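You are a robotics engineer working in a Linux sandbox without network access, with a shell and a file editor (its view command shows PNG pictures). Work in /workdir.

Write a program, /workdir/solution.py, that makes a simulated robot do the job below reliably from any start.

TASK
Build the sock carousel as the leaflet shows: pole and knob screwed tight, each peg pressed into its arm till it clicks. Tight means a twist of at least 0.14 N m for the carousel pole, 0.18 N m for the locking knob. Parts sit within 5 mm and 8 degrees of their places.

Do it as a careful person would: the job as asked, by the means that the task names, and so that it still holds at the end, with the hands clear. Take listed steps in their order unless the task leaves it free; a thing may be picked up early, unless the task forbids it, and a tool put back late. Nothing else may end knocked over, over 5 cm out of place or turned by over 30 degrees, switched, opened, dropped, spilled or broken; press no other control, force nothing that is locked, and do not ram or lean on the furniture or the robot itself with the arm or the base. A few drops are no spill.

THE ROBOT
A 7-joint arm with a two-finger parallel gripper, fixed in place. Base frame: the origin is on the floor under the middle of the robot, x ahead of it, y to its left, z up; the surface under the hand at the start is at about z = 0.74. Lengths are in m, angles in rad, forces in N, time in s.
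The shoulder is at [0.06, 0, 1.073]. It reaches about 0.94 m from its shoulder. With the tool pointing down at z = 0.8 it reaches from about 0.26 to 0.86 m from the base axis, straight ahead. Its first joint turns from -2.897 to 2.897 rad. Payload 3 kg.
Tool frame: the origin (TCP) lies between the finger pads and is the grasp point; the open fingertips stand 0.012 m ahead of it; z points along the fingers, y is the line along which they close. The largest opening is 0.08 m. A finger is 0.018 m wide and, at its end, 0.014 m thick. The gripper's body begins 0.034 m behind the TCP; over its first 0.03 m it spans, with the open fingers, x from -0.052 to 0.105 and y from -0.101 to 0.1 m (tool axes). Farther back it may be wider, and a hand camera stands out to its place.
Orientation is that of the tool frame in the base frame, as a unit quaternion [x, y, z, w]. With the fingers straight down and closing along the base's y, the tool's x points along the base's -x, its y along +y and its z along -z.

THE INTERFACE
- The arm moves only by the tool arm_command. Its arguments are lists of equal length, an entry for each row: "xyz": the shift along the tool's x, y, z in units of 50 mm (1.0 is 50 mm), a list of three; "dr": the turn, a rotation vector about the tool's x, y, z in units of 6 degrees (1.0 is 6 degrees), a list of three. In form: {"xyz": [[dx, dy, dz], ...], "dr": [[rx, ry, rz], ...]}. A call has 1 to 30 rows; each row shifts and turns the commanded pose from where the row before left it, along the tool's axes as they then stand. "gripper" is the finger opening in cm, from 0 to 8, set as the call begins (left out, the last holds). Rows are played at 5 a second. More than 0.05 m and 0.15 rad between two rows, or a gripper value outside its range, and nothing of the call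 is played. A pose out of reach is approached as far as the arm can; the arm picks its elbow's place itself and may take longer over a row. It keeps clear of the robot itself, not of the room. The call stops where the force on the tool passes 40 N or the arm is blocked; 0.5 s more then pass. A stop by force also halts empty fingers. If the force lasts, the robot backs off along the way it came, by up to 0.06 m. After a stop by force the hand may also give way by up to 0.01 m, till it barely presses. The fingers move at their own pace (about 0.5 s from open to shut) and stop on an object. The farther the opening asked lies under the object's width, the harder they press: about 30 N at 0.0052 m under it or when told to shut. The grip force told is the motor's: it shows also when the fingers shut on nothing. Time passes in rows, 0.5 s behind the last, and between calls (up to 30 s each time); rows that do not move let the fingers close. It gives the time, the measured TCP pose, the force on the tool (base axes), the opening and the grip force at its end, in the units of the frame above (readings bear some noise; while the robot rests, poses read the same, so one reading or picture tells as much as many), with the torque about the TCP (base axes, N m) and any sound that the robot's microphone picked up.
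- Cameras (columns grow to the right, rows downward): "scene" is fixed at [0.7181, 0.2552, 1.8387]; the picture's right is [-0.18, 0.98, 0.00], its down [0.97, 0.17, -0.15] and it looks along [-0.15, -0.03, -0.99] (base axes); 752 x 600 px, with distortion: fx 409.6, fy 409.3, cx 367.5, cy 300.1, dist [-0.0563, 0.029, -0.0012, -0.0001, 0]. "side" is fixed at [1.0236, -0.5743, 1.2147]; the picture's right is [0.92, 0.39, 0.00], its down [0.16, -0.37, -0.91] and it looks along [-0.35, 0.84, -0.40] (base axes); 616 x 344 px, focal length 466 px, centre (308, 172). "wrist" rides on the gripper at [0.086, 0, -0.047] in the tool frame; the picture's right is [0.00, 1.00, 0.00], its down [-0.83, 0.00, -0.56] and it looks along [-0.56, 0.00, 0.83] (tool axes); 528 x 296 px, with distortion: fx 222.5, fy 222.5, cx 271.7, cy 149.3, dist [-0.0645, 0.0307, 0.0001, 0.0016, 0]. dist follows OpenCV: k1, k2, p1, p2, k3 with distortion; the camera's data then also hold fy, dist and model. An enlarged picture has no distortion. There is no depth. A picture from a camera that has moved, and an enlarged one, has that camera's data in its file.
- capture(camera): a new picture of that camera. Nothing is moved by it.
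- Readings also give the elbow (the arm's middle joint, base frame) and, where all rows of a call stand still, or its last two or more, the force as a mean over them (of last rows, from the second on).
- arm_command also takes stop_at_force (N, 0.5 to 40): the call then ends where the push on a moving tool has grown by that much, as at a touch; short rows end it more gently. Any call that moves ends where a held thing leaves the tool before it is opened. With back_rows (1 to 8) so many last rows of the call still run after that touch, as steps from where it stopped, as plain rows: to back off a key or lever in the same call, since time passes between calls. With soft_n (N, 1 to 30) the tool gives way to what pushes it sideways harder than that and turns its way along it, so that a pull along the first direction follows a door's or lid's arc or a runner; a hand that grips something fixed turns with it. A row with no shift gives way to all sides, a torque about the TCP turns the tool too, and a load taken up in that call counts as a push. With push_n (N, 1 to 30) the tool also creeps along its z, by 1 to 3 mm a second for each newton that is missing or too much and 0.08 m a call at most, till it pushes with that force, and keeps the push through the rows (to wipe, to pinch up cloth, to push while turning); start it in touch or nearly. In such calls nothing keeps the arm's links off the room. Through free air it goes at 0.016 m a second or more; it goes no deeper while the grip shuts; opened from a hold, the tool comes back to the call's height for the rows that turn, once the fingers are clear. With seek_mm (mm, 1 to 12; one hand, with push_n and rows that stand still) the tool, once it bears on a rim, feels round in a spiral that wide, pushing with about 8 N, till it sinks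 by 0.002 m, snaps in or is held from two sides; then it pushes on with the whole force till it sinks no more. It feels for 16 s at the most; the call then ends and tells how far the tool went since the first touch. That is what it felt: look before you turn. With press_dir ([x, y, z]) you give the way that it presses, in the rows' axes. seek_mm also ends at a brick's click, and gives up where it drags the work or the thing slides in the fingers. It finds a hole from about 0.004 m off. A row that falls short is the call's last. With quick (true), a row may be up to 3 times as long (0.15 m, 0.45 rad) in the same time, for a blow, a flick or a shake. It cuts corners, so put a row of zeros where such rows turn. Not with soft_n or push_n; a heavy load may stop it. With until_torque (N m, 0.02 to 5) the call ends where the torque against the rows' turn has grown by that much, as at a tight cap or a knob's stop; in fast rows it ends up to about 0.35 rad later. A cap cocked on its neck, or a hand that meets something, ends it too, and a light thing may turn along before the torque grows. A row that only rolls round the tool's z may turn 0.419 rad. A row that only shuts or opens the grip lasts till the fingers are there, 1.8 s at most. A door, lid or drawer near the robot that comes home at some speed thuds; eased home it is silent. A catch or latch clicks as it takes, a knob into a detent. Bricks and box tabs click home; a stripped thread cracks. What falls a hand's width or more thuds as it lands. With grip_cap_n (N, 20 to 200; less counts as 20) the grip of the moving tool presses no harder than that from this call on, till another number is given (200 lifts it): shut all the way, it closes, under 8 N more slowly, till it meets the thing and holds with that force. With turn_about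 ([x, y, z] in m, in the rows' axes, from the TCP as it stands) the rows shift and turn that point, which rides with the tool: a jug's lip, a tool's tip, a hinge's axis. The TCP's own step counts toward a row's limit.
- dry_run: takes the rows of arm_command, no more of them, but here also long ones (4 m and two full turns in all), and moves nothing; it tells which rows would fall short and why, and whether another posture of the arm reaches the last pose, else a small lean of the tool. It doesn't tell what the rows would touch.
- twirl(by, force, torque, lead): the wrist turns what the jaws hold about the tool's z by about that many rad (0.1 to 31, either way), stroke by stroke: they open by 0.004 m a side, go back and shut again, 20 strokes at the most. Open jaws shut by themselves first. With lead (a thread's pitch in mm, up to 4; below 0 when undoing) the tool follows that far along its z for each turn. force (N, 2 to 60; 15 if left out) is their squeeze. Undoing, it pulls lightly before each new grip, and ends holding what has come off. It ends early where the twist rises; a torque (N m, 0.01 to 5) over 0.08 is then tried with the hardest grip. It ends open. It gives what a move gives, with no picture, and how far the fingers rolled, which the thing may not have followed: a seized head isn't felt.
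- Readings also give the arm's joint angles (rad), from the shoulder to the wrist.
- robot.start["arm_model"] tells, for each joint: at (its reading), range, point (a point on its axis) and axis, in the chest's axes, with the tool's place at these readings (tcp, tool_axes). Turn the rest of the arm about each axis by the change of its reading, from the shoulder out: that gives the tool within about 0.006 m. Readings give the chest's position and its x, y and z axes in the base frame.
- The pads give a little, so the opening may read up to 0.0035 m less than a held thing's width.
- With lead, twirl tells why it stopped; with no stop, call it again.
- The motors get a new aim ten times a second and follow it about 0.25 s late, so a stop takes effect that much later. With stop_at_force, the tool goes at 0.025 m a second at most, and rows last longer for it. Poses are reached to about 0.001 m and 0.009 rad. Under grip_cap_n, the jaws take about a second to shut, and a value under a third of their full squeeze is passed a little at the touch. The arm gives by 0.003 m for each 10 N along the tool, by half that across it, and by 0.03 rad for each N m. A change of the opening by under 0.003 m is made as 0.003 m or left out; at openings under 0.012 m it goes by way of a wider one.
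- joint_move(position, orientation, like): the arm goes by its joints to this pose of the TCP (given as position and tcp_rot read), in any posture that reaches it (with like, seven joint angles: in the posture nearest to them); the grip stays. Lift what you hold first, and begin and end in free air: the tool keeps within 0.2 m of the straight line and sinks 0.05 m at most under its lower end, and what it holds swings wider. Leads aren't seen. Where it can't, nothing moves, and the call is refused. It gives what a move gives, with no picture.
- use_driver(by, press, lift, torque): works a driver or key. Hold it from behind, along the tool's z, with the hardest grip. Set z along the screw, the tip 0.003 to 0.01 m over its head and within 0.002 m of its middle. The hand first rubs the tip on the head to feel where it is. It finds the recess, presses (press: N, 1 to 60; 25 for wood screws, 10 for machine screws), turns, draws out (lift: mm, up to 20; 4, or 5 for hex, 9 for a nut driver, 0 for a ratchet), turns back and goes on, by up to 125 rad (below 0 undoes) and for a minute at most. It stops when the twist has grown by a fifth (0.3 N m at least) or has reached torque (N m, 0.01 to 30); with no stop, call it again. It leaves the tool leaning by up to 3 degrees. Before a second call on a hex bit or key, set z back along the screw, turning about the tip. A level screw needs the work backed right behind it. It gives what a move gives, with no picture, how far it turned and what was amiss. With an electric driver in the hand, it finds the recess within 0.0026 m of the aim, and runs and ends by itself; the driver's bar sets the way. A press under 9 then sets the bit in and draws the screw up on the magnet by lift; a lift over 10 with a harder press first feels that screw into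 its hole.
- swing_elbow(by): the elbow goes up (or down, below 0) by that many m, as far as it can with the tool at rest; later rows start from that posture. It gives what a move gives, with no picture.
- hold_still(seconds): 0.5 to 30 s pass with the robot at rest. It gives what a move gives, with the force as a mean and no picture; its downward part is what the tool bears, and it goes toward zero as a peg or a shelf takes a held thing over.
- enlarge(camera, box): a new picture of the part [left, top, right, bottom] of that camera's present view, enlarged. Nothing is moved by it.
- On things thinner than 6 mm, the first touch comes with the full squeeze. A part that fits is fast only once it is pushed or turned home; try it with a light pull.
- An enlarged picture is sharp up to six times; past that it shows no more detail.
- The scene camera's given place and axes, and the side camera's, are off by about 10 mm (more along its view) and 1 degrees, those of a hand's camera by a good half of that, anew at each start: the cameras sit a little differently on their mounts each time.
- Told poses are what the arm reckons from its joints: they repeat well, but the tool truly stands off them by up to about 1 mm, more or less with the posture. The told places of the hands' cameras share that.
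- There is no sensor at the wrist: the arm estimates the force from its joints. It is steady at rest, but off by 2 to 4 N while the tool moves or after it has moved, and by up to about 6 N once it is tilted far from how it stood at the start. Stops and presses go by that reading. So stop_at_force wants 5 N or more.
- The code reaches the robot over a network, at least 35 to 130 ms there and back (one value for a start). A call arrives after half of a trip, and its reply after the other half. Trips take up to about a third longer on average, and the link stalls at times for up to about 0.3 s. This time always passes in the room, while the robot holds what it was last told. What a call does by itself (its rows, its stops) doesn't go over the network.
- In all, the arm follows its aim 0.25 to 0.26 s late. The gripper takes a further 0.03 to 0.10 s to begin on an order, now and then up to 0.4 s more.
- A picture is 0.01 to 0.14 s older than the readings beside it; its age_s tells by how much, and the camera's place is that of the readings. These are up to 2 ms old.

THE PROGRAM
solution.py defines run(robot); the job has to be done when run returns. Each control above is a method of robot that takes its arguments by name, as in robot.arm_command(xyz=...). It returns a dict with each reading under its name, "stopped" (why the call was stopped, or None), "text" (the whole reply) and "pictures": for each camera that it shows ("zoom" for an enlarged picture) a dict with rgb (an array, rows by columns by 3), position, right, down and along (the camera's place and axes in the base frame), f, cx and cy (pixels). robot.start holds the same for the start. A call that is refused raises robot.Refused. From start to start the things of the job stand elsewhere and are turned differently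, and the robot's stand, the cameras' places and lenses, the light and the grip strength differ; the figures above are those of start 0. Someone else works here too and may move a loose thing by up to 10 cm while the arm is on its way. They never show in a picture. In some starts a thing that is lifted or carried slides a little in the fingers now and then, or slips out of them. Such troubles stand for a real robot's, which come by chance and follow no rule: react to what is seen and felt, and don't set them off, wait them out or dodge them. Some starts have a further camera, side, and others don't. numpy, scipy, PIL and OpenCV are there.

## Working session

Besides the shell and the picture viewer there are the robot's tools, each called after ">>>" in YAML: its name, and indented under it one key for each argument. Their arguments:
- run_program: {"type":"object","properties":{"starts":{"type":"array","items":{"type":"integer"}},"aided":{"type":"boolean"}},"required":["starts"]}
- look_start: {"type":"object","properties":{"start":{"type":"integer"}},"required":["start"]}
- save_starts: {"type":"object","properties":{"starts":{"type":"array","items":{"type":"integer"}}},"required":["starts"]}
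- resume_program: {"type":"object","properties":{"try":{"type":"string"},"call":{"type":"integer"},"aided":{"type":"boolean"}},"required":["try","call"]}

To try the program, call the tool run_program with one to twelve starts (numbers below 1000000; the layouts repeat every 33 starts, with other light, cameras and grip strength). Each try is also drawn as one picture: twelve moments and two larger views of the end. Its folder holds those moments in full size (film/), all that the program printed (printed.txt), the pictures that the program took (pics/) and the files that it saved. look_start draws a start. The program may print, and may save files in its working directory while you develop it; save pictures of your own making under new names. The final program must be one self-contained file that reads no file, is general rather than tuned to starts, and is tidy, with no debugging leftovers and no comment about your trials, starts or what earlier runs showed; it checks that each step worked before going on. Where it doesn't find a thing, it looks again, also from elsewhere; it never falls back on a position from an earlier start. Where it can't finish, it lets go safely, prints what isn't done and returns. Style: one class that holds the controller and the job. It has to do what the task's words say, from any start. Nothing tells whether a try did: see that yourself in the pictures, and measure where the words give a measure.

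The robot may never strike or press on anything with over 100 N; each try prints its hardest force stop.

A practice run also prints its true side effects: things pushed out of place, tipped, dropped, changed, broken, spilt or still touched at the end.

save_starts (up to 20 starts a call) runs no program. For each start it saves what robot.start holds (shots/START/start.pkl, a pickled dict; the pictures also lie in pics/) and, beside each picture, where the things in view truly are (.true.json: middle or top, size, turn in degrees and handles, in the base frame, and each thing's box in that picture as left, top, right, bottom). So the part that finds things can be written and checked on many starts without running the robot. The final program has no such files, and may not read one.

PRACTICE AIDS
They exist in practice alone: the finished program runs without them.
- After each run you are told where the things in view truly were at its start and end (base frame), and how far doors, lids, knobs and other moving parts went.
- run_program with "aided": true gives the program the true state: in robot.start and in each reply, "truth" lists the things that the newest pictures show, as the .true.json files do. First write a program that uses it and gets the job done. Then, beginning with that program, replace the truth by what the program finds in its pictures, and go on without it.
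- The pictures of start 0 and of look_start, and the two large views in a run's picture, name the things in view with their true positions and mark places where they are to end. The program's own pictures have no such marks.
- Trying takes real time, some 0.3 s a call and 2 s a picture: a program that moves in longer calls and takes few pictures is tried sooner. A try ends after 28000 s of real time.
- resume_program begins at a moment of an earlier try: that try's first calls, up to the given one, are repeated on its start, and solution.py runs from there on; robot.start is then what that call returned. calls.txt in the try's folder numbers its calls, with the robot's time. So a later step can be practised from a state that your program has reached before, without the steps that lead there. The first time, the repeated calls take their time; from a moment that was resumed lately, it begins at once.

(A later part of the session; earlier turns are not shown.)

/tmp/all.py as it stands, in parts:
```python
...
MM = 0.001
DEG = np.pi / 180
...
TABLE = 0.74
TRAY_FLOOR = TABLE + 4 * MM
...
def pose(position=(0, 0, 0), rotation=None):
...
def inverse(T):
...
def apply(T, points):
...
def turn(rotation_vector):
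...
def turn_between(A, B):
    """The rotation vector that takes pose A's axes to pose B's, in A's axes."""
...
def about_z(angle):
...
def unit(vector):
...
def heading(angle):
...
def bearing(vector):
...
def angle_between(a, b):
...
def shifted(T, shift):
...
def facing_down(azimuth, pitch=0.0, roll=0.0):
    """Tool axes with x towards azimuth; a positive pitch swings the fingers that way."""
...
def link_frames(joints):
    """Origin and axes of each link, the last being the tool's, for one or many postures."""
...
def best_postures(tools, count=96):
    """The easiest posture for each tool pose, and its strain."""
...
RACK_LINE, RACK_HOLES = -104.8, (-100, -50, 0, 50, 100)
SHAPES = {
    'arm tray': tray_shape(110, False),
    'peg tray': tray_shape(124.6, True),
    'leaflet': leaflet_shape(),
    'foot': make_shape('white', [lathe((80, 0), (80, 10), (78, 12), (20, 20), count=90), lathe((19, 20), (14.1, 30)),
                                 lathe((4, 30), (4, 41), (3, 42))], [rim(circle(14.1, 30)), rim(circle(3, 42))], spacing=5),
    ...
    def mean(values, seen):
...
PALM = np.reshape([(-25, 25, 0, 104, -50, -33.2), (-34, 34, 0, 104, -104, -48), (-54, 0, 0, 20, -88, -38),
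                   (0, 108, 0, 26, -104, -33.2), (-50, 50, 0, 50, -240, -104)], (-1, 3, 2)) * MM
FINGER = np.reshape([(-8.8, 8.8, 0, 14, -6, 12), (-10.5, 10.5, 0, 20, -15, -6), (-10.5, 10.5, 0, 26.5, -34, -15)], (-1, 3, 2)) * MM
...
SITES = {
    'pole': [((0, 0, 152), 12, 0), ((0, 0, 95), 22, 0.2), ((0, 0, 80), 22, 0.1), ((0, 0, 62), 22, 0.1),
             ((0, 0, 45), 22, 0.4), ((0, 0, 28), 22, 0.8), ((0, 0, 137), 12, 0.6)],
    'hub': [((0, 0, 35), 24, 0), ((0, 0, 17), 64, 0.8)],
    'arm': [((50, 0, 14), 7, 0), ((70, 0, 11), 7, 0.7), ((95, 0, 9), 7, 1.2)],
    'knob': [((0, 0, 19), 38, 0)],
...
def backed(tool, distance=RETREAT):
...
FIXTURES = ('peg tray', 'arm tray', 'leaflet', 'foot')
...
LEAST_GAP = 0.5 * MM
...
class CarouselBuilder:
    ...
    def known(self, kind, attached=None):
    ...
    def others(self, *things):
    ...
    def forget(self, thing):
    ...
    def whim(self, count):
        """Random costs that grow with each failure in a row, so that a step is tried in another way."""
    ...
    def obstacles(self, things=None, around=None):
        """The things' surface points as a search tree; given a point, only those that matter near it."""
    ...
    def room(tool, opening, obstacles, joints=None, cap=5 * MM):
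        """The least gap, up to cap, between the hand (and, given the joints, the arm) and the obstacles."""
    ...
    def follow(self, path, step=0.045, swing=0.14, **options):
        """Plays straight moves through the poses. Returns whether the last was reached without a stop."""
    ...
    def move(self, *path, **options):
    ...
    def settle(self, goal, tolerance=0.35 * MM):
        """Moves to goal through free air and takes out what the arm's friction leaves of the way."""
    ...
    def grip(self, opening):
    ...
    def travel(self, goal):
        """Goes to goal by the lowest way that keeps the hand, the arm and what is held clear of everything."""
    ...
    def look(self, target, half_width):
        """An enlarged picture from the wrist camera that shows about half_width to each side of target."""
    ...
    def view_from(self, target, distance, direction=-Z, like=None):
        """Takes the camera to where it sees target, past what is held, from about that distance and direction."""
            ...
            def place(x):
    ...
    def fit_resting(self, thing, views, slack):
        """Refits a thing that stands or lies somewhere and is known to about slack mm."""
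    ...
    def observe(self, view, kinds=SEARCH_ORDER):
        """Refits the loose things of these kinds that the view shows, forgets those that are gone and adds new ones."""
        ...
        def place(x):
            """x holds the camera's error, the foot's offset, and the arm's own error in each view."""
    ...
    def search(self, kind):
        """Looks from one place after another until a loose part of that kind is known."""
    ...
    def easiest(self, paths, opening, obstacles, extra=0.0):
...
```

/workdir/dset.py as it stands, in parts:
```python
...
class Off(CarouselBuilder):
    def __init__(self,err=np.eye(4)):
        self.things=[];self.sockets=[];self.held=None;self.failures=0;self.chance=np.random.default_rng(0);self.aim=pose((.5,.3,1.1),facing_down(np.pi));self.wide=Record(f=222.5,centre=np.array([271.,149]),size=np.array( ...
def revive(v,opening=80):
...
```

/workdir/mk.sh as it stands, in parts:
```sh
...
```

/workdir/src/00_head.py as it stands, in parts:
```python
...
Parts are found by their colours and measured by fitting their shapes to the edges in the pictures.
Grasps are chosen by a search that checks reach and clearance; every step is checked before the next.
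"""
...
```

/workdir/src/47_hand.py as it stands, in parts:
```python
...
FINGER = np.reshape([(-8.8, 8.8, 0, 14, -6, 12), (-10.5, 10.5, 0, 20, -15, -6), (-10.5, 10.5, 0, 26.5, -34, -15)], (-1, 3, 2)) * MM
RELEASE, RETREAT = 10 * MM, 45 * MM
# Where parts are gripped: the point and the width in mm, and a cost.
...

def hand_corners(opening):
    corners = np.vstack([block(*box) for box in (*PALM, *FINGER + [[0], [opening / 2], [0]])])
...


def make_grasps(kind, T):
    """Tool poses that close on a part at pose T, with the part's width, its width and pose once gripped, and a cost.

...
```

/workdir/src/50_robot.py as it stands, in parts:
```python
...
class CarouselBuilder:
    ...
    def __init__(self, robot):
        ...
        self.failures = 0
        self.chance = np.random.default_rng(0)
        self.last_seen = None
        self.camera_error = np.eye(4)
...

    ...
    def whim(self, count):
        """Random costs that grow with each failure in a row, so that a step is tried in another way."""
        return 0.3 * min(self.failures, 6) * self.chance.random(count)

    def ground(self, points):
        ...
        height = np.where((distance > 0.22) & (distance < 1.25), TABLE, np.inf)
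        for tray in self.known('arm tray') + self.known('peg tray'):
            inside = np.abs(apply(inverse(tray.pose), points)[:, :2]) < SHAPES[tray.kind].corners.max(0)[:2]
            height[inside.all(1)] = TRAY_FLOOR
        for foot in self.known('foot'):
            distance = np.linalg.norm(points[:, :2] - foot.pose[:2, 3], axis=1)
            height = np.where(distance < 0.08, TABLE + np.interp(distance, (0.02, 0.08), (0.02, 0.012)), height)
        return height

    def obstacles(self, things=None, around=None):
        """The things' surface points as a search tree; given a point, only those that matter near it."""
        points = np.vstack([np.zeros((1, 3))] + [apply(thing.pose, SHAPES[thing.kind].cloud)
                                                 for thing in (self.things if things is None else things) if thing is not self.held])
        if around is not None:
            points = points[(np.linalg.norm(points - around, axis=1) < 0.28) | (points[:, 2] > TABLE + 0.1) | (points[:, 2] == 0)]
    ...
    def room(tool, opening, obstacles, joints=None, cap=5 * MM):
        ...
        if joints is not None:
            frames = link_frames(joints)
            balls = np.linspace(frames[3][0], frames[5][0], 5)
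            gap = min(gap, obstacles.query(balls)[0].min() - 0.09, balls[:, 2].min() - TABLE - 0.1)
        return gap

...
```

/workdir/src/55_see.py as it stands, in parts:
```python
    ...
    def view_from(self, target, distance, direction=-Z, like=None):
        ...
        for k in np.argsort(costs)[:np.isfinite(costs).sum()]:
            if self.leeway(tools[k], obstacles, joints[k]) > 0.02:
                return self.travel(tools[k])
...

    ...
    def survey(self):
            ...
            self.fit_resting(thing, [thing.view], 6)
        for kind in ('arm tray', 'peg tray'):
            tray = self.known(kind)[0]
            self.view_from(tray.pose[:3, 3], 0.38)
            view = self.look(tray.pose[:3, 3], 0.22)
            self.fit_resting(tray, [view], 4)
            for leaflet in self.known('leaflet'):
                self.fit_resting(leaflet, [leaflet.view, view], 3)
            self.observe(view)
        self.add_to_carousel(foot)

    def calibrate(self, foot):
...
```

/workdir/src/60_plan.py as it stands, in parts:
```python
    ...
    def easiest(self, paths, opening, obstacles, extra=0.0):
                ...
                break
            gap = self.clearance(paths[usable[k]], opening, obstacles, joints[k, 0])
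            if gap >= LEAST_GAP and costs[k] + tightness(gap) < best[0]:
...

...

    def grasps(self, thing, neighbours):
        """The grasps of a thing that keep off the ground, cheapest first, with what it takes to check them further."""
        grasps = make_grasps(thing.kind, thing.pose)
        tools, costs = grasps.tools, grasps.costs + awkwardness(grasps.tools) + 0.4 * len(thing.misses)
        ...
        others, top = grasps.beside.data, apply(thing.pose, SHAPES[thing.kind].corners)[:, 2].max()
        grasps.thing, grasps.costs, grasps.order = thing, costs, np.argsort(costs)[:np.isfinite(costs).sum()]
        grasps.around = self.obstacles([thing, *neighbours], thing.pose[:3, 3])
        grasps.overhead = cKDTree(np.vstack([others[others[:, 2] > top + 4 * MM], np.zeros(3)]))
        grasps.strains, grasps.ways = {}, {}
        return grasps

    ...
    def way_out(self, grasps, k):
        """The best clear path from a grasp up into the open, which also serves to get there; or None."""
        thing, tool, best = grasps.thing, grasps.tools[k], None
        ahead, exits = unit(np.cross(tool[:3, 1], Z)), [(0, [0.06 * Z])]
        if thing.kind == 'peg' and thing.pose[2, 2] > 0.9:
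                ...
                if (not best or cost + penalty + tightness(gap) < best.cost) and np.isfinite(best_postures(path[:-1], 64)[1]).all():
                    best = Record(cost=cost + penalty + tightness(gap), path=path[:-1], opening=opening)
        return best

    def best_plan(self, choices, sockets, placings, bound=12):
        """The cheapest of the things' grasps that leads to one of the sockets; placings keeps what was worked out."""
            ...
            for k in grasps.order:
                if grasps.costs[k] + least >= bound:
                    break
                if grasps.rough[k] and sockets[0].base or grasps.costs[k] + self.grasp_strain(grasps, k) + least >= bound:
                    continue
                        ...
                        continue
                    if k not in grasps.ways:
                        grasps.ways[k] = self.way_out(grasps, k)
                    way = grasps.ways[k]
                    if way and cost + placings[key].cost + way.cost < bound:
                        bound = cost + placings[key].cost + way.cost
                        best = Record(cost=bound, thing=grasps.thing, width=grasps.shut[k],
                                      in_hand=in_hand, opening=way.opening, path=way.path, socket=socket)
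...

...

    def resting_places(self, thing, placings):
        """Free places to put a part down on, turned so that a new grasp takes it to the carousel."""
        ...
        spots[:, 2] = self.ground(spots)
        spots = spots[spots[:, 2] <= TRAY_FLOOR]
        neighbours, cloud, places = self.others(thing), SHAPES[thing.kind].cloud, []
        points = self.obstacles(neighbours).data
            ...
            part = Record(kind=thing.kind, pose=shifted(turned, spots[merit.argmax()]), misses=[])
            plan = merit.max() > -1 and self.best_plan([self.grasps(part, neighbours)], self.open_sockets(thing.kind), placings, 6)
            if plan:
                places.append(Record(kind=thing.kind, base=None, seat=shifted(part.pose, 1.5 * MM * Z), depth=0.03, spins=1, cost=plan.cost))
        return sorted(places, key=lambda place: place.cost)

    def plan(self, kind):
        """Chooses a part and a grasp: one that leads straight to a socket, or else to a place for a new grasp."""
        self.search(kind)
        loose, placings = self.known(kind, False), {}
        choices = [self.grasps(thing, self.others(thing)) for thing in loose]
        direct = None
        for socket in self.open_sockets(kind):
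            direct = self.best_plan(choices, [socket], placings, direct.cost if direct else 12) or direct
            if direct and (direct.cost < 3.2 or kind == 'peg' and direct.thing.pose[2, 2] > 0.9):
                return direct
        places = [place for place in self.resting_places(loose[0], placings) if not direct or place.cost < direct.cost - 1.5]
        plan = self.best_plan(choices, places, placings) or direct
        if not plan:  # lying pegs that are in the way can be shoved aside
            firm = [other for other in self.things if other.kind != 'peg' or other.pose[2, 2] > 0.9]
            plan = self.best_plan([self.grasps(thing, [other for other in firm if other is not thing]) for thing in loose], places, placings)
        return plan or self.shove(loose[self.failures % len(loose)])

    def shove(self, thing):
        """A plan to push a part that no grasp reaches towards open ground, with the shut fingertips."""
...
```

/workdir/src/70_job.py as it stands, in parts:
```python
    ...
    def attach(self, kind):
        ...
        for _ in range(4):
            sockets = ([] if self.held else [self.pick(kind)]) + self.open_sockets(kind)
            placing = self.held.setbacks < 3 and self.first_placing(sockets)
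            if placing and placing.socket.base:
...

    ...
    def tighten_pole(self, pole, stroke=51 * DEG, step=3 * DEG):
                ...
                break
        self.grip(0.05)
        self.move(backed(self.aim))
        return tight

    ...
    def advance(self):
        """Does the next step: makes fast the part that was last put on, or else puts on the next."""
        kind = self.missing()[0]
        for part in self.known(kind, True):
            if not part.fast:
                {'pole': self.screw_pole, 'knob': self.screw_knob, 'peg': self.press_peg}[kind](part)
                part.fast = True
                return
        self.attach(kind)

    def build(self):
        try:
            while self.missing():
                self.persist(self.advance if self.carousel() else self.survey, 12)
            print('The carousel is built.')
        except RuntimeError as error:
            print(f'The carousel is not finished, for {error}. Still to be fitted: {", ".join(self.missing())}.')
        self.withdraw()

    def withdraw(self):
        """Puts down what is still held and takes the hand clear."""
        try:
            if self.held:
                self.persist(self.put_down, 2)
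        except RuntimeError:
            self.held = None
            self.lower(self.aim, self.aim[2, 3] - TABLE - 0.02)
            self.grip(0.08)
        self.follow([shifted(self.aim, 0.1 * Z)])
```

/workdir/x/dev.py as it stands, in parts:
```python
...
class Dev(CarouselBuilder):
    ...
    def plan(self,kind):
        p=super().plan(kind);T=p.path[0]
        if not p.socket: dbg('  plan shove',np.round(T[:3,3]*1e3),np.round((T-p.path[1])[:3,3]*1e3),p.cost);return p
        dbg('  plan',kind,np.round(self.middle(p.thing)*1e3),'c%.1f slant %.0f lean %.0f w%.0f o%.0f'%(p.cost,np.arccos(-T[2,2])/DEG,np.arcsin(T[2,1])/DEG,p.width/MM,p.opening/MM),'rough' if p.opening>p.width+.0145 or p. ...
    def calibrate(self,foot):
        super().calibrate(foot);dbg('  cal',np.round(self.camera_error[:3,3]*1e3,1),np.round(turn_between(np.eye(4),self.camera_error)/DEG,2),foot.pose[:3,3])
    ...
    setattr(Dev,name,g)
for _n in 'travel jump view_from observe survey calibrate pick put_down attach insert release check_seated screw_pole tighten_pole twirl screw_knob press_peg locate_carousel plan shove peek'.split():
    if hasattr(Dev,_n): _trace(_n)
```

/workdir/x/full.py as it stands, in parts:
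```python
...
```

```bash
cd /workdir && cp -r src /tmp/src6 && cat > /tmp/e.py <<'E'
from ed import *
rep('''RELEASE, RETREAT = 10''','''# Balls (x, y, z and radius in mm) round the wrist and the forearm, in the forearm's axes, and how far they may sway.
FOREARM = np.array([(0, 0, 0, 68), (0, 75, 0, 65), (0, 85, -70, 48), (0, 70, -140, 48), (0, 20, -210, 70), (0, 0, -290, 75)]) * MM
SWAY = np.array([0, 35, -35]) * MM
RELEASE, RETREAT = 10''')
rep('''            frames = link_frames(joints)
            balls = np.linspace(frames[3][0], frames[5][0], 5)
            gap = min(gap, obstacles.query(balls)[0].min() - 0.09, balls[:, 2].min() - TABLE - 0.1)
''','''            balls = apply(pose(*link_frames(joints)[4]), FOREARM[:, :3])
            swayed = balls + SWAY[:, None, None] * heading(bearing(balls[0]) + np.pi / 2)
            gap = min(gap, (np.minimum(obstacles.query(swayed)[0], balls[:, 2] - TABLE - 0.025) - FOREARM[:, 3]).min())
''')
rep('''def hand_corners(''','''def inside_hand(points, openings):
    """Which of the points, given in the tool's axes, lie inside a hand with the matching opening."""
    x, y, z = np.ascontiguousarray(points.T)
    return np.any([(x0 < x) & (x < x1) & (y0 < side) & (side < y1) & (z0 < z) & (z < z1)
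                   for boxes, side in ((PALM, np.abs(y)), (FINGER, np.abs(y) - openings / 2))
                   for (x0, x1), (y0, y1), (z0, z1) in boxes], axis=0)


def hand_corners(''')
fun('make_grasps','''
def square_pinches(kind, T):
    """Where the jaws close squarely on a part at pose T: the point, the azimuth of the tool's x, the width and a cost."""
    lying = abs(T[2, 2]) < 0.9
    along = bearing(T[:3, 2] if lying and kind != 'arm' else T[:3, 0])
    return [(apply(T, np.array(site) * MM), along + skew * DEG, width * MM, cost)
            for site, width, cost in SITES[kind] for skew in range(0, 180, 180 if lying or kind == 'arm' else 15)]


def rough_pinches(kind, T):
    """Likewise for a lying peg that is only to be moved: end to end, lengthwise by its head and collar, or askew."""
    along, cloud, pinches = bearing(T[:3, 2]), apply(T, SHAPES[kind].cloud), []
    for start, rise, cost in ((0, 2, 1.3), (35.5, 8.5, 2.2)):
        point = apply(T, start * MM * Z) + (60 - start) / 2 * MM * heading(along) + rise * MM * Z
        pinches += [(point, along + (90 + skew) * DEG, (60 - start) * MM, cost + 0.05 * abs(skew)) for skew in (0, 7, -7)]
    for (site, _, cost), skew in itertools.product(SITES[kind], (15, -15, 30, -30, 45, -45)):
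        point, azimuth = apply(T, np.array(site) * MM), along + skew * DEG
        across = (cloud - point) @ about_z(azimuth)
        span = across[np.abs(across[:, 0]) < 10 * MM, 1]
        point += (span.max() + span.min()) / 2 * heading(azimuth + np.pi / 2)
        pinches.append((point, azimuth, np.ptp(span), cost / 3 + 0.8 + abs(skew) / 35))
    return pinches


def make_grasps(kind, T, rough):
    """Tool poses that close on a part at pose T, with the part's width, its pose once gripped, and a cost."""
    leans = (0, -10, 10) if rough else (0, -6, 6, -12, 12) if abs(T[2, 2]) < 0.9 or kind == 'arm' else (0,)
    slants = np.arange(-67.5, 68, 7.5) if abs(T[2, 2]) < 0.9 else np.arange(-90, 91, 15)
    backs, raised = np.array([0, 3, 6, 8.5, 10]), rough or kind == 'peg' and T[2, 2] > 0.9
    middle, tools, rows = apply(T, SHAPES[kind].cloud.mean(0)), [], []
    pinches = (rough_pinches if rough else square_pinches)(kind, T)
    for (point, azimuth, width, cost), flip, lean in itertools.product(pinches, (0, np.pi), leans):
        leaning = turn(lean * DEG * heading(azimuth))
        gripped = pose(point, leaning) @ pose(-point) @ T if kind == 'arm' else T
        cost += 8 * np.linalg.norm((point - middle)[:2]) + 0.05 * abs(lean) * (kind == 'arm')
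        fan = np.tile(pose(point), (len(slants), len(backs), 1, 1))
        fan[..., :3, :3] = (leaning @ facing_down(azimuth + flip) @ turn(np.outer(slants * DEG, Y)))[:, None]
        fan[..., :3, 3] += backs[:, None] * MM * (Z if raised else -fan[..., :3, 2])
        tools.append(fan.reshape(-1, 4, 4))
        rows += [(width, gripped, cost + 0.004 * back ** 2) for back in backs] * len(slants)
    widths, gripped, costs = map(np.array, zip(*rows))
    return Record(tools=np.vstack(tools), widths=widths, gripped=gripped, costs=costs, rough=rough)
''')
fun('clearance','''
    def clearance(self, path, opening, obstacles, joints=()):
        """The hand's least gap along straight moves through the poses, and the arm's at those with joints given."""
        def stations():
            yield path[0], None
            yield from zip(path, joints)
            for start, end in zip(path, path[1:]):
                way = start[:3, 3] - end[:3, 3]
                for part in np.linspace(0, 1, int(np.linalg.norm(way) / (8 * MM)) + 1, endpoint=False):
                    yield shifted(end, part * way), None

        gap = np.inf
        for tool, posture in stations():
            gap = min(gap, self.room(tool, opening, obstacles, posture))
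            if gap < LEAST_GAP:
                break
        return gap
''')
rep("obstacles, joints[k, 0])","obstacles, joints[k])")
rep("def grasps(self, thing, neighbours):","def grasps(self, thing, neighbours, rough=False):")
rep('''"""The grasps of a thing that keep off the ground, cheapest''','''"""The grasps of a thing that are not plainly blocked, cheapest''')
rep("make_grasps(thing.kind, thing.pose)","make_grasps(thing.kind, thing.pose, rough)")
rep('''        grasps.thing, grasps.costs, grasps.order = thing, costs, np.argsort(costs)[:np.isfinite(costs).sum()]
        grasps.around = self.obstacles([thing, *neighbours], thing.pose[:3, 3])
''','''        grasps.around = self.obstacles([thing, *neighbours], thing.pose[:3, 3])
''')
rep('''        grasps.strains, grasps.ways = {}, {}
''','''        order, near = np.argsort(costs)[:np.isfinite(costs).sum()], grasps.around.query_ball_point(self.middle(thing), 0.14)
        for point in grasps.around.data[self.chance.permutation(near)[:200]]:
            local = np.einsum('ni,nij->nj', point - tools[order, :3, 3], tools[order, :3, :3])
            order = order[~inside_hand(local, grasps.widths[order] + 5 * MM)]
        grasps.thing, grasps.costs, grasps.order, grasps.strains, grasps.ways = thing, costs, order, {}, {}
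''')
rep("if grasps.rough[k] and sockets[0].base or grasps.costs[k]","if grasps.costs[k]")
rep("width=grasps.shut[k],","width=grasps.widths[k], rough=grasps.rough,")
fun('plan','''
    def plan(self, kind):
        """Chooses a part and a grasp: one that leads straight to a socket, or else to a place for a new grasp. None if there is none."""
        loose, placings = self.known(kind, False), {}
        choices = [self.grasps(thing, self.others(thing)) for thing in loose]
        direct = None
        for socket in self.open_sockets(kind):
            direct = self.best_plan(choices, [socket], placings, direct.cost if direct else 12) or direct
            if direct and (direct.cost < 3.2 or kind == 'peg' and direct.thing.pose[2, 2] > 0.9):
                return direct
        lying_pegs = [peg for peg in self.known('peg', False) if peg.pose[2, 2] < 0.9]
        choices += [self.grasps(peg, self.others(peg), rough=True) for peg in lying_pegs if kind == 'peg']
        places = [place for place in self.resting_places(loose[0], placings) if not direct or place.cost < direct.cost - 1.5]
        plan = self.best_plan(choices, places, placings) or direct
        if not plan:  # the fingers may push lying pegs aside
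            plan = self.best_plan([self.grasps(thing, self.others(thing, *lying_pegs)) for thing in loose], places, placings)
        return plan
''')
E
PYTHONPATH=$PYTHONPATH:. python3 /tmp/e.py && cat > a1.py <<'E'
from t4 import *
import cProfile
def main():
  for run,n in (('026_start0',415),('026_start18',396),('026_start5',378),('026_start7',388)):
    c=snap(run,n);c.failures=0
    for t in c.things: t.misses=[]
    t0=time.time();p=c.plan('peg')
    print(run,'%.1f'%(time.time()-t0),p and (p.cost,p.rough,p.width,p.opening,np.arccos(-p.path[0][2,2])/DEG,p.in_hand[:3,3]))
cProfile.run('main()','/tmp/prof')
import pstats;pstats.Stats('/tmp/prof').sort_stats('cumtime').print_stats(22)
E
OMP_NUM_THREADS=1 python3 a1.py | cut -c1-150
```

```text
026_start0 13.2 None
026_start18 11.0 None
026_start5 12.4 (np.float64(4.863064450389352), True, np.float64(0.0245), np.float64(0.0385), np.float64(7.500000000000012), array([0.0031, 0.0474, 0.
026_start7 12.7 (np.float64(4.830636765774864), True, np.float64(0.0245), np.float64(0.0385), np.float64(0.0), array([ 0.    , -0.0474,  0.0232]))
Mon Jan  4 01:10:25 2027    /tmp/prof

         7665762 function calls (7665746 primitive calls) in 49.533 seconds

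   Ordered by: cumulative time
   List reduced from 275 to 22 due to restriction <22>

   ncalls  tottime  percall  cumtime  percall filename:lineno(function)
        1    0.000    0.000   49.533   49.533 {built-in method builtins.exec}
        1    0.002    0.002   49.533   49.533 <string>:1(<module>)
        1    0.006    0.006   49.531   49.531 /workdir/a1.py:3(main)
        4    0.001    0.000   49.376   12.344 /tmp/all.py:1413(plan)
        4    3.568    0.892   43.507   10.877 /tmp/all.py:1389(resting_places)
       59    0.144    0.002   40.594    0.688 /tmp/all.py:1355(best_plan)
    54570    7.730    0.000   32.262    0.001 /tmp/all.py:827(room)
    54570   19.386    0.000   23.377    0.000 /tmp/all.py:658(hand_distance)
     9529    0.084    0.000   20.286    0.002 /tmp/all.py:1316(grasp_strain)
     3575    0.036    0.000   15.880    0.004 /tmp/all.py:1235(clearance)
      558    0.054    0.000   12.767    0.023 /tmp/all.py:1279(placing)
      558    0.028    0.000   12.463    0.022 /tmp/all.py:1252(easiest)
      193    0.219    0.001    6.968    0.036 /tmp/all.py:1327(way_out)
     9741    0.087    0.000    6.293    0.001 /tmp/all.py:158(best_postures)
       60    0.408    0.007    5.118    0.085 /tmp/all.py:1294(grasps)
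     9741    2.813    0.000    4.592    0.000 /tmp/all.py:120(postures)
   856440    4.416    0.000    4.416    0.000 {method 'reduce' of 'numpy.ufunc' objects}
     1586    0.266    0.000    3.204    0.002 /tmp/all.py:845(above_ground)
     1590    0.754    0.000    2.912    0.002 /tmp/all.py:807(ground)
     9741    0.700    0.000    1.582    0.000 /tmp/all.py:148(strain)
```

```bash
cd /workdir && cat > mc.py <<'E'
from t4 import *
def built(s):
    c,_=setup(s);c.things=[t for t in c.things if t.kind in FIXTURES]
    for kind in ['pole','hub']+['arm']*5+['knob']+['peg']*4:
        k=c.open_sockets(kind)[0];T=c.seat(k)
        if kind=='pole': T[2,3]-=.005
        if kind=='peg': T[2,3]-=.0145
        t=Record(kind=kind,pose=T,attached=True,misses=[],view=None);c.things.append(t);c.sockets=[q for q in c.sockets if q is not k];c.add_to_carousel(t)
    return c
def randpeg(r):
    cl=SHAPES['peg'].cloud;com=np.array([0,0,.042])
    while 1:
        p=np.array([r.uniform(-.025,.17),r.uniform(-.145,.1),0]);yaw=r.uniform(0,2*np.pi);best=None
        for pitch in np.arange(60,120,2)*DEG:
            T=pose(p,about_z(yaw)@turn(pitch*Y))@pose(-.03*Z);q=apply(T,cl);ax,ay=abs(q[:,0]),abs(q[:,1])
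            g=np.where((ax<.1246)&(ay<.15),np.where((ax>.1216)|(ay>.147),.012,.004),0)
            T[2,3]+=(g-q[:,2]).max();h=apply(T,com)[2]
            if best is None or h<best[0]: best=h,T
        q=apply(best[1],cl)
        if ((abs(q[:,0]-.115)<.003)&(abs(q[:,1]+.1048)<.013)).any() or (np.hypot(q[:,0]-.07,q[:,1]-.105)<.005).any(): continue
        return best[1]
def cheapest(c,t,rough):
    g=c.grasps(t,c.others(t),rough);best=np.inf
    for k in g.order:
        if g.costs[k]>=best-.7: break
        if np.isfinite(c.grasp_strain(g,k)) and g.costs[k]+g.strains[k]<best-.7:
            w=c.way_out(g,k)
            if w: best=min(best,g.costs[k]+g.strains[k]+w.cost)
    return best
if __name__=='__main__':
  tot={}
  for s in map(int,sys.argv[2:]):
    c=built(s);tray=c.known('peg tray')[0];home=tray.pose;r=np.random.default_rng(s);base=list(c.things);o=[]
    for i in range(int(sys.argv[1])):
        L=randpeg(r);res='none'
        for name,dx,rough in (('sq',0,0),('rough',0,1),('slid',.085,0),('slidrough',.085,1)):
            tray.pose=home@pose(-dx*X);t=Record(kind='peg',pose=tray.pose@L,attached=False,misses=[],view=None);c.things=base+[t]
            if apply(L,.045*Z)[0]>.122: t.pose=home@L
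            if cheapest(c,t,rough)<8: res=name;break
        tot[res]=tot.get(res,0)+1
        if res not in('sq','rough'):
            a=apply(L,[(0,0,0),(0,0,.052)])*1e3;o.append('%s t(%d,%d)h(%d,%d)r%d'%(res,*a[0,:2],*a[1,:2],np.linalg.norm(apply(home@L,.03*Z)[:2])*1e3))
    print(s,' | '.join(o),flush=True)
  print(tot)
E
export OMP_NUM_THREADS=1; time (python3 mc.py 20 0 1 2 3 4 5 6 7 8 9 > /tmp/m1 & python3 mc.py 20 10 11 12 13 14 15 16 17 18 19 > /tmp/m2; wait); cat /tmp/m1 /tmp/m2
```

```text
0 slidrough t(71,-86)h(119,-73)r896 | none t(127,54)h(179,55)r1019 | slid t(66,-50)h(116,-51)r907 | none t(183,47)h(153,5)r1008 | slid t(90,-71)h(123,-34)r920 | slid t(126,-44)h(107,4)r944 | slidrough t(42,84)h(89,64)r962 | slid t(169,-69)h(133,-104)r933 | none t(68,-117)h(19,-101)r830 | none t(28,-112)h(72,-84)r848
1 none t(87,-129)h(45,-99)r760 | none t(0,-100)h(50,-109)r742 | none t(169,64)h(123,73)r950
2 
3 none t(115,-134)h(68,-113)r599
4 
5 slid t(160,55)h(110,50)r970 | none t(166,-14)h(171,36)r976 | slid t(103,38)h(110,89)r961 | none t(119,65)h(171,71)r993
6 none t(28,-99)h(-22,-98)r718
7 
8 
9 
{'slidrough': 2, 'sq': 148, 'rough': 33, 'none': 11, 'slid': 6}
10 none t(177,31)h(150,75)r966 | none t(69,-116)h(20,-102)r761 | none t(113,124)h(132,76)r979
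11 none t(-46,-95)h(0,-118)r657 | none t(-39,-103)h(9,-120)r661
12 none t(137,101)h(175,66)r971 | none t(2,-80)h(50,-97)r764
13 none t(132,92)h(151,44)r955 | slid t(155,-47)h(175,-94)r896 | slidrough t(154,101)h(105,89)r961 | none t(92,93)h(137,101)r957 | slid t(148,-83)h(143,-32)r888
14 
15 slid t(126,30)h(97,73)r959 | none t(148,71)h(177,28)r991 | slidrough t(53,82)h(104,88)r965 | slid t(122,-24)h(173,-34)r928 | slidrough t(143,24)h(110,63)r963 | slid t(80,-55)h(96,-104)r846 | none t(-3,-102)h(46,-90)r792 | slidrough t(121,-22)h(156,-59)r911 | slid t(157,-28)h(149,-79)r910 | none t(162,91)h(112,105)r1009
16 
17 
18 none t(14,-75)h(62,-93)r738
19 none t(46,-115)h(94,-95)r707
{'sq': 143, 'rough': 33, 'none': 14, 'slid': 6, 'slidrough': 4}
real	1m35.448s
user	2m57.156s
sys	0m0.151s
```

```bash
cd /workdir && cat runs/02[56]*/debug.txt | grep -o " q \[[^]]*\]" | awk -F, '{print $4}' | sort -n | uniq -c | head -5; cat > /tmp/e.py <<'E'
from ed import *
rep('''    backs, raised = np.array([0, 3, 6, 8.5, 10]), rough or kind == 'peg' and T[2, 2] > 0.9
''','''    backs = [(back, 0) for back in (0, 3, 6, 8.5, 10)]  # how far the TCP stays back along the fingers, and how far up
    backs = np.array(backs + [(0, 6), (0, 10), (6, 5)] * rough)[:, ::-1 if kind == 'peg' and T[2, 2] > 0.9 else 1]
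''')
rep("backs[:, None] * MM * (Z if raised else -fan[..., :3, 2])","(backs[:, 1:] * Z - backs[:, :1] * fan[..., :3, 2]) * MM")
rep("cost + 0.004 * back ** 2) for back in backs]","cost + 0.004 * back ** 2) for back in backs.sum(1)]")
rep("        self.chance = np.random.default_rng(0)\n","        self.early_tries = 5\n        self.tray_home = None\n")
rep("self.chance.random(count)","np.random.default_rng(self.failures).random(count)")
rep("self.chance.permutation(near)[:200]","np.random.default_rng(0).permutation(near)[:200]")
rep('''        spots = spots[spots[:, 2] <= TRAY_FLOOR]
''','''        spots = spots[(spots[:, 2] <= TRAY_FLOOR) & ~(self.shut_in(spots, 0.04) & (thing.kind == 'peg'))]
''')
rep('''            plan = merit.max() > -1 and self.best_plan([self.grasps(part, neighbours)], self.open_sockets(thing.kind), placings, 6)
            if plan:
''','''            if merit.max() < -1:
                continue
            if self.open_sockets(thing.kind):
                plan = self.best_plan([self.grasps(part, neighbours)], self.open_sockets(thing.kind), placings, 6)
            else:  # a peg that has to wait is best laid with its head towards the robot
                plan = Record(cost=0.4 * angle_between(part.pose[:2, 2], -part.pose[:2, 3]))
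            if plan:
''')
rep('''    def resting_places(''','''    def shut_in(self, points, margin=0.0):
        """Which points the carousel's arms make hard to get at: those under them, and those so far that the forearm lies low."""
        from_foot = np.linalg.norm((points - self.known('foot')[0].pose[:3, 3])[..., :2], axis=-1)
        return (from_foot < 0.19 + margin) | (np.linalg.norm(points[..., :2], axis=-1) > 0.9 - margin)

    def wanted(self, kind):
        """The loose parts to choose from. Pegs are wanted before their turn only where they would be shut in."""
        return [thing for thing in self.known(kind, False) if self.open_sockets(kind) or self.shut_in(self.middle(thing))]

    def resting_places(''')
rep('''        thing, tool, best = grasps.thing, grasps.tools[k], None
''','''        if k in grasps.ways:
            return grasps.ways[k]
        thing, tool, best = grasps.thing, grasps.tools[k], None
''')
rep('''path=path[:-1], opening=opening)
        return best
''','''path=path[:-1], opening=opening)
        grasps.ways[k] = best
        return best
''')
rep('''                    if k not in grasps.ways:
                        grasps.ways[k] = self.way_out(grasps, k)
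                    way = grasps.ways[k]
''','''                    way = self.way_out(grasps, k)
''')
fun('plan','''
    def possible(self, choices):
        """Those of the things' sets of grasps in which at least one grasp can be made."""
        return [grasps for grasps in choices if any(self.grasp_strain(grasps, k) < np.inf and self.way_out(grasps, k) for k in grasps.order)]

    def plan(self, kind):
        """Chooses a part and a grasp that leads straight to a socket, or else to a place for a new grasp; or None."""
        loose, placings, direct = self.wanted(kind), {}, None
        choices = [self.grasps(thing, self.others(thing)) for thing in loose]
        for socket in self.open_sockets(kind):
            direct = self.best_plan(choices, [socket], placings, direct.cost if direct else 12) or direct
            if direct and (direct.cost < 3.2 or kind == 'peg' and direct.thing.pose[2, 2] > 0.9):
                return direct
        lying_pegs = [peg for peg in self.known('peg', False) if peg.pose[2, 2] < 0.9]
        choices += [self.grasps(peg, self.others(peg), rough=True) for peg in loose if kind == 'peg' and peg.pose[2, 2] < 0.9]
        # Where there is no other way, the fingers may push lying pegs aside.
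        choices = self.possible(choices) or self.possible([self.grasps(thing, self.others(thing, *lying_pegs)) for thing in loose])
        if not choices:
            return None
        places = [place for place in self.resting_places(choices[0].thing, placings) if not direct or place.cost < direct.cost - 1.5]
        return self.best_plan(choices, places, placings) or direct
''')
fun('shove','''
    def plan_shove(self, kind):
        """A plan to push a part that no grasp reaches towards open ground, with the shut fingertips."""
        loose = [thing for thing in self.wanted(kind) if kind not in ('peg', 'pole') or thing.pose[2, 2] < 0.9]
        if not loose or not self.open_sockets(kind):
            return None
        thing = loose[self.failures % len(loose)]
        cloud, obstacles = apply(thing.pose, SHAPES[kind].cloud[::2]), self.obstacles(self.others(thing), thing.pose[:3, 3])
        points = obstacles.data[obstacles.data[:, 2] < TABLE + 0.1]
        low, tall = cKDTree(points[:, :2]), cKDTree(points[np.abs(points[:, 2] - TABLE) > 0.02, :2])
        strokes, best = [], None
        for (site, _, cost), angle in itertools.product(SITES[kind], np.arange(0, 360, 15) * DEG):
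            site = apply(thing.pose, np.array(site) * MM)
            carried = np.linalg.norm(cloud - site, axis=1) < 0.025
            for length in (0.01, 0.017, 0.026, 0.04):
                moved = cloud + length * heading(angle)
                cost += 15 * np.isfinite(obstacles.query(moved, distance_upper_bound=3 * MM)[0]).mean()
                moved = moved[carried, :2]
                space = np.minimum(low.query(moved)[0], 0.02) + np.minimum(tall.query(moved)[0], 0.04)
                strokes.append((cost + 200 * np.mean(2 * np.maximum(np.linalg.norm(moved, axis=1) - 0.9, 0) - space), site, angle, length))
        costs = np.array([stroke[0] for stroke in strokes]) + self.whim(len(strokes))
        for k in np.argsort(costs):
            if best and costs[k] + 1 >= best.cost:
                break
            paths = self.stroke_paths(cloud, *strokes[k][1:])
            extra, choice = self.easiest(paths, 0, obstacles) if paths else (np.inf, None)
            if costs[k] + extra < (best.cost if best else np.inf):
                best = Record(cost=costs[k] + extra, thing=thing, path=paths[choice], opening=0, socket=None)
        return best

    def stroke_paths(self, cloud, site, angle, length):
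        """Paths, last pose first, on which the shut fingertips meet a part near the site and push it on by length."""
        paths, way, steps = [], heading(angle), np.arange(-0.09, 0.01, 3 * MM)
        lane = cloud[np.abs((cloud - site) @ heading(angle + np.pi / 2)) < 0.025][::2]
        for skew, pitch, rise in itertools.product((0, 30, -30, 60, -60, 90, -90, 180), (0, 20, -20, 35, 45, 52), (-5, 0)):
            axes = facing_down(angle + skew * DEG, pitch * DEG)
            corners = hand_corners(0)[np.abs(hand_corners(0)[:, 2]) < 0.013] @ axes.T
            tool = pose(site - 8 * MM * axes[:, 2] * (1, 1, 0) + (rise * MM - corners[:, 2].min()) * Z, axes)
            local = apply(inverse(tool), lane - steps[:, None, None] * way)
            touches = inside_hand(local.reshape(-1, 3), 0).reshape(len(steps), -1).any(1)
            if touches.any() and not touches[0]:
                start, end = (shifted(tool, (steps[touches.argmax()] + extra) * way) for extra in (-9 * MM, length))
                paths.append([end, start, backed(start, 0.06)])
        return paths
''')
fun('pick','''
    def approach(self, kind):
        """Goes to where the way to a part begins, and plans anew after a close look until the plan holds."""
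        view = None
        for _ in range(6):
            self.search(kind)
            plan = self.plan(kind) or self.draw_tray(kind) and self.plan(kind) or self.plan_shove(kind)
            if not plan:
                for thing in self.wanted(kind):
                    self.forget(thing)
                raise RuntimeError(f'the hand does not get at the {kind}')
            thing, start = plan.thing, plan.path[-1]
            near = np.linalg.norm(start[:3, 3] - self.aim[:3, 3]) < 0.025 and np.linalg.norm(turn_between(start, self.aim)) < 25 * DEG
            if near and thing.view is view:
                break
            self.grip(plan.opening)
            self.travel(start)
            view = self.look(self.middle(thing), 0.1 if kind in ('pole', 'arm') else 0.055)
            self.observe(view, [kind])
        self.grip(plan.opening)
        self.settle(start, MM)
        return plan

    def feel_along(self, path):
        """Goes gently along a path from its last pose to its first, and back out if it is held up."""
        for k in reversed(range(len(path) - 1)):
            self.follow([path[k]], step=0.01, stop_at_force=9)
            if np.linalg.norm(self.tool[:3, 3] - path[k][:3, 3]) > 3 * MM:
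                self.follow(path[k + 1:], step=0.02)
                raise RuntimeError('the fingers met something')

    def pick(self, kind):
        """Takes a part, and returns the socket that the grasp was chosen for."""
        plan = self.approach(kind)
        thing = plan.thing
        if not plan.socket:
            self.feel_along(plan.path)
            self.follow(plan.path[1:], step=0.02)
            self.forget(thing)
            raise RuntimeError(f'the {kind} had to be pushed free')
        thing.misses.append(plan.path[0])
        self.feel_along(plan.path)
        self.grip(0)
        under, over = (3.5 * MM, 1.2 * MM) if plan.width > 11.5 * MM and not plan.rough else (4 * MM, 4 * MM)
        if not (5 * MM if plan.rough else plan.width - under) < self.reply['opening'] < plan.width + over:
            self.grip(plan.opening)
            self.follow(plan.path[1:])
            raise RuntimeError(f'the fingers did not close on the {kind}')
        thing.in_hand = inverse(self.tool) @ plan.path[0] @ plan.in_hand
        thing.in_hand[1, 3] = plan.in_hand[1, 3]
        thing.gripped, thing.setbacks, thing.rough = thing.in_hand, 0, plan.rough
        thing.width, self.held = plan.width, thing
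        self.move(*plan.path[1:], step=0.01, stop_at_force=15)
        return plan.socket

    def draw_tray(self, kind):
        """Where a part lies in the peg tray at a long reach, slides the tray nearer if there is room. Returns whether it did."""
        tray = self.known('peg tray')[0]
        if self.tray_home is not None or not self.open_sockets(kind):
            return False
        if not any(self.lies_in(tray, thing) and np.linalg.norm(self.middle(thing)[:2]) > 0.8 for thing in self.wanted(kind)):
            return False
        beside = self.obstacles([thing for thing in self.others(tray) if not self.lies_in(tray, thing)])
        way, length = -np.sign(tray.pose[:2, 0] @ tray.pose[:2, 3]) * tray.pose[:3, 0], 0
        cloud = apply(tray.pose, SHAPES[tray.kind].cloud[::5])
        while length < 0.085 and beside.query(cloud + (length + 0.01) * way)[0].min() > 0.012:
            length += 0.01
        home = tray.pose
        for part in (1, 0.7, 0.4):
            path = length * part > 0.015 and self.slide_path(tray, shifted(home, length * part * way))
            if path:
                self.tray_home = home
                self.slide(tray, path)
                return True
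        return False

    def return_tray(self):
        """Slides the peg tray back to where it stood."""
        tray = self.known('peg tray')[0]
        path = self.slide_path(tray, self.tray_home)
        if path:
            self.slide(tray, path)
        if np.linalg.norm((tray.pose - self.tray_home)[:2, 3]) > 0.015 or np.linalg.norm(turn_between(tray.pose, self.tray_home)) > 8 * DEG:
            raise RuntimeError('the peg tray is not back in its place')
        self.tray_home = None

    def lies_in(self, tray, thing):
        return not thing.attached and np.all(np.abs(apply(inverse(tray.pose), self.middle(thing))[:2]) < SHAPES[tray.kind].corners.max(0)[:2])

    def slide_path(self, tray, goal):
        """The easiest path that takes the tray by its rack to the goal pose, last pose first; or None."""
        holds = [pose(np.array([x, RACK_LINE, 53]) * MM, facing_down(azimuth, pitch * DEG))
                 for x in range(-100, 101, 25) for azimuth in (0, np.pi) for pitch in (0, 20, -20, 40)]
        paths = [[backed(goal @ hold), goal @ hold, tray.pose @ hold, backed(tray.pose @ hold)] for hold in holds]
        k = self.easiest(paths, 0.045, self.obstacles(self.others(tray)), [3 * abs(hold[0, 3]) for hold in holds])[1]
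        return None if k is None else paths[k]

    def slide(self, tray, path):
        """Slides the tray with what lies in it along the path, and looks where it all has come to."""
        self.grip(0.045)
        self.travel(path[3])
        self.feel_along(path[2:])
        self.grip(0)
        before = self.tool
        if abs(self.reply['opening'] - 0.0225) < 4 * MM:
            self.follow([path[1]], step=0.005, swing=0.03, stop_at_force=20)
            motion = pose(self.tool[:3, 3] * (1, 1, 0), about_z(bearing(self.tool[:3, 1]) - bearing(before[:3, 1]))) @ pose(-before[:3, 3] * (1, 1, 0))
            for thing in [thing for thing in self.things if self.lies_in(tray, thing)]:
                thing.pose = motion @ thing.pose
        self.grip(0.045)
        self.follow([backed(self.aim)], step=0.02)
        self.look_over(tray)
''')
rep('''        for kind in ('arm tray', 'peg tray'):
            tray = self.known(kind)[0]
            self.view_from(tray.pose[:3, 3], 0.38)
            view = self.look(tray.pose[:3, 3], 0.22)
            self.fit_resting(tray, [view], 4)
            for leaflet in self.known('leaflet'):
                self.fit_resting(leaflet, [leaflet.view, view], 3)
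            self.observe(view)
        self.add_to_carousel(foot)
''','''        for tray in self.known('arm tray') + self.known('peg tray'):
            self.look_over(tray)
        self.add_to_carousel(foot)

    def look_over(self, tray):
        """Measures a tray from above, and finds the parts in and round it."""
        self.view_from(tray.pose[:3, 3], 0.38)
        view = self.look(tray.pose[:3, 3], 0.22)
        self.fit_resting(tray, [view], 4)
        for leaflet in self.known('leaflet'):
            self.fit_resting(leaflet, [leaflet.view, view], 3)
        self.observe(view)
''')
rep('''        self.grip(0.05)
        self.move(backed(self.aim))
''','''        self.grip(0.05)
        self.follow([backed(self.aim)])
''')
rep('''            sockets = ([] if self.held else [self.pick(kind)]) + self.open_sockets(kind)
''','''            sockets = [] if self.held else [self.pick(kind)]
            sockets += [] if self.held.rough else self.open_sockets(kind)
''')
rep('''                part.fast = True
                return
        self.attach(kind)
''','''                part.fast = True
                return
        if self.held and self.held.kind != kind:
            self.put_down()
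        elif kind == 'arm' and not self.held and not self.open_sockets('peg') and self.wanted('peg') and self.early_tries:
            self.early_tries -= 1
            self.pick('peg')
        else:
            self.attach(kind)
''')
rep('''"""Does the next step: makes fast the part that was last put on, or else puts on the next."""''','''"""Does the next step: makes fast the part that was last put on, or else puts on the next.

        Before the first arm goes on, pegs that the arms would shut in are laid within easy reach.
        """''')
fun('withdraw','''
    def withdraw(self):
        """Puts down what is still held, puts the peg tray back if it was moved, and takes the hand clear."""
        try:
            if self.held:
                self.persist(self.put_down, 2)
        except RuntimeError:
            self.held = None
            self.lower(self.aim, self.aim[2, 3] - TABLE - 0.02)
            self.grip(0.08)
        try:
            if self.tray_home is not None:
                self.persist(self.return_tray, 4)
        except RuntimeError as error:
            print(f'The place is not tidied, for {error}.')
        self.follow([shifted(self.aim, 0.1 * Z)])
''')
rep('''        p=super().plan(kind);T=p.path[0]
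        if not p.socket: dbg('  plan shove',np.round(T[:3,3]*1e3),np.round((T-p.path[1])[:3,3]*1e3),p.cost);return p
''','''        p=super().plan(kind)
        if not p: dbg('  plan none',[np.round(self.middle(t)*1e3) for t in self.wanted(kind)]);return p
        T=p.path[0]
''')
rep("'rough' if p.opening>p.width+.0145 or p.width>.04 and kind=='peg' else ''","'rough' if p.rough else ''")
rep('''    def calibrate(self,foot):''','''    def plan_shove(self,kind):
        p=super().plan_shove(kind)
        if p: T=p.path[0];dbg('  plan shove',np.round(T[:3,3]*1e3),np.round((T-p.path[1])[:3,3]*1e3),'slant %.0f c%.1f'%(np.arccos(-T[2,2])/DEG,p.cost))
        return p
    def calibrate(self,foot):''')
rep("plan shove peek","plan plan_shove slide return_tray")
E
PYTHONPATH=$PYTHONPATH:. python3 /tmp/e.py
sed -i 's/self.chance=np.random.default_rng(0);/self.tray_home=None;self.early_tries=5;/' dset.py
cat > mc2.py <<'E'
from mc import *
def simpush(t,path):
    d=(path[0]-path[1])[:3,3];n=int(np.linalg.norm(d)/MM);way=unit(d)
    for i in range(n+1):
        T=shifted(path[1],d*i/n)
        for _ in range(6):
            cl=apply(t.pose,SHAPES['peg'].cloud);ins=inside_hand(apply(inverse(T),cl),0)
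            if not ins.any(): break
            com=apply(t.pose,.04*Z);r=(cl[ins].mean(0)-com)[:2];rp=np.array([-r[1],r[0]]);f=np.linalg.solve(np.eye(2)+np.outer(rp,rp)/.018**2,way[:2]*.0005)
            t.pose=pose(com+np.append(f,0),about_z(rp@f/.018**2))@pose(-com)@t.pose
def loc(c,t):
    a=apply(inverse(c.known('peg tray')[0].pose)@t.pose,[(0,0,0),(0,0,.052)])*1e3;return 't(%d,%d)h(%d,%d)r%d'%(*a[0,:2],*a[1,:2],np.linalg.norm(c.middle(t)[:2])*1e3)
if __name__=='__main__':
  for s in map(int,sys.argv[2:]):
    c=built(s);tray=c.known('peg tray')[0];home=tray.pose;r=np.random.default_rng(s);base=list(c.things)
    def slide(tray,path):
        m=path[1]@inverse(path[2]);o.append('slide%d'%(np.linalg.norm((path[1]-path[2])[:3,3])*1e3))
        for t in [t for t in c.things if c.lies_in(tray,t)]: t.pose=m@t.pose
    c.slide=slide
    for i in range(int(sys.argv[1])):
        L=randpeg(r);tray.pose=home;c.tray_home=None;t=Record(kind='peg',pose=home@L,attached=False,misses=[],view=None);c.things=base+[t];o=[loc(c,t)];t0=time.time()
        if np.linalg.norm(apply(t.pose,.03*Z)[:2])>.955: continue
        ok=lambda:cheapest(c,t,0)<8 or cheapest(c,t,1)<8
        if ok(): continue
        if c.shut_in(c.middle(t)):
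            c.things=[q for q in base if q.kind not in('arm','peg','knob')]+[t]
            if ok(): print(s,*o,'early OK');continue
            c.things=base+[t]
        for c.failures in range(4):
            if c.draw_tray('peg') and ok(): o.append('OK');break
            p=c.plan_shove('peg')
            if not p: o.append('NOSHOVE');break
            simpush(t,p.path);o.append('sh%d/%d '%(np.linalg.norm((p.path[0]-p.path[1])[:3,3])*1e3-9,np.arccos(-p.path[0][2,2])/DEG)+loc(c,t))
            if ok(): o.append('OK');break
        c.failures=0
        print(s,*o,'%.0fs'%(time.time()-t0),flush=True)
E
export OMP_NUM_THREADS=1; time (timeout 560 python3 mc2.py 20 0 1 2 3 4 5 6 7 8 9 > /tmp/m1 2>&1 & timeout 560 python3 mc2.py 20 10 11 12 13 14 15 16 17 18 19 > /tmp/m2 2>&1; wait); cat /tmp/m1 /tmp/m2
```

```text
      3  0.5
      6  0.6
     33  0.7
    133  0.8
    142  0.9
0 t(71,-86)h(119,-73)r903 slide89 OK 1s
0 t(66,-50)h(116,-51)r913 early OK
0 t(90,-71)h(123,-34)r927 early OK
0 t(126,-44)h(107,4)r946 early OK
0 t(169,-69)h(133,-104)r925 sh9/51 t(172,-57)h(135,-91)r934 NOSHOVE 23s
0 t(68,-117)h(19,-101)r826 slide89 sh40/51 t(30,-100)h(-18,-84)r732 OK 9s
0 t(28,-112)h(72,-84)r856 slide89 sh17/51 t(47,-98)h(89,-69)r804 OK 13s
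3 t(115,-134)h(68,-113)r597 sh10/51 t(122,-147)h(77,-121)r595 sh9/20 t(134,-146)h(88,-122)r602 OK 12s
6 t(28,-99)h(-22,-98)r713 sh39/51 t(64,-75)h(12,-77)r753 OK 10s
10 t(69,-116)h(20,-102)r759 sh17/45 t(58,-112)h(14,-84)r767 sh10/51 t(49,-103)h(4,-78)r768 OK 23s
12 t(2,-80)h(50,-97)r768 sh17/51 t(-9,-67)h(39,-82)r768 OK 9s
13 t(155,-47)h(175,-94)r895 sh9/20 t(153,-33)h(168,-82)r896 sh10/20 t(145,-25)h(160,-74)r894 sh17/20 t(148,-44)h(169,-91)r891 sh10/34 t(144,-39)h(173,-81)r897 5s
15 t(122,-24)h(173,-34)r932 sh16/20 t(139,-37)h(191,-38)r942 OK 5s
15 t(80,-55)h(96,-104)r842 slide80 OK 2s
15 t(-3,-102)h(46,-90)r798 sh10/51 t(-15,-97)h(34,-84)r794 sh10/0 t(-7,-95)h(44,-91)r797 sh9/20 t(13,-99)h(64,-91)r811 slide79 sh10/51 t(7,-96)h(56,-82)r756 OK 75s
15 t(121,-22)h(156,-59)r911 sh26/20 t(137,-45)h(175,-79)r912 OK 3s
18 t(14,-75)h(62,-93)r743 sh16/51 t(3,-61)h(52,-78)r742 OK 10s
19 t(46,-115)h(94,-95)r714 sh17/45 t(56,-97)h(107,-89)r729 sh10/20 t(49,-101)h(100,-98)r718 sh16/51 t(49,-96)h(98,-79)r729 OK 38s
real	4m17.488s
user	7m10.719s
sys	0m0.846s
```

```bash
cd /workdir && cat > /tmp/e.py <<'E'
from ed import *
rep('''"""Where a part lies in the peg tray at a long reach, slides the tray nearer if there is room. Returns whether it did."""''','''"""At a long reach the hand has to slant, and the rack is in its way: slides the peg tray nearer. Returns whether it did."""''')
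rep('''        if self.tray_home is not None or not self.open_sockets(kind):
            return False
        if not any(self.lies_in(tray, thing) and np.linalg.norm(self.middle(thing)[:2]) > 0.8 for thing in self.wanted(kind)):
            return False
''','''        far = any(np.linalg.norm(self.middle(thing)[:2]) > 0.78 for thing in self.wanted(kind))
        if self.tray_home is not None or not self.open_sockets(kind) or not far:
            return False
''')
rep("np.minimum(tall.query(moved)[0], 0.04)","np.interp(tall.query(moved)[0], (0, 0.04, 0.11), (0, 0.04, 0.06))")
E
PYTHONPATH=$PYTHONPATH:. python3 /tmp/e.py; ./mk.sh x/full.py; python3 -c "import solution"; cat > a1.py <<'E'
from t4 import *
for s in (18,0,13,15,6):
    c,_=setup(s)
    for kind in ('pole','hub'):
        k=c.open_sockets(kind)[0];t=c.known(kind)[0];t.pose=c.seat(k);c.sockets=[];c.add_to_carousel(t)
    while c.wanted('peg'):
        t0=time.time();p=c.plan('peg');print(s,len(c.wanted('peg')),'%.1f'%(time.time()-t0),p and (round(p.cost,1),p.rough,p.width,np.arccos(-p.path[0][2,2])/DEG,p.socket.seat[:3,3],best_postures(p.path[0])[0].round(2)))
        if not p: break
        p.thing.pose=p.socket.seat
E
OMP_NUM_THREADS=1 python3 a1.py
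```

```text
18 1 1.1 (np.float64(5.6), True, np.float64(0.0245), np.float64(38.62019546923839), array([ 0.8033, -0.0281,  0.7499]), array([[-0.27,  1.47,  0.13,  0.69,  0.16,  0.33, -3.29]]))Traceback (most recent call last):
  File "/workdir/a1.py", line 5, in <module>
    k=c.open_sockets(kind)[0];t=c.known(kind)[0];t.pose=c.seat(k);c.sockets=[];c.add_to_carousel(t)
                                ~~~~~~~~~~~~~^^^
IndexError: list index out of range
```

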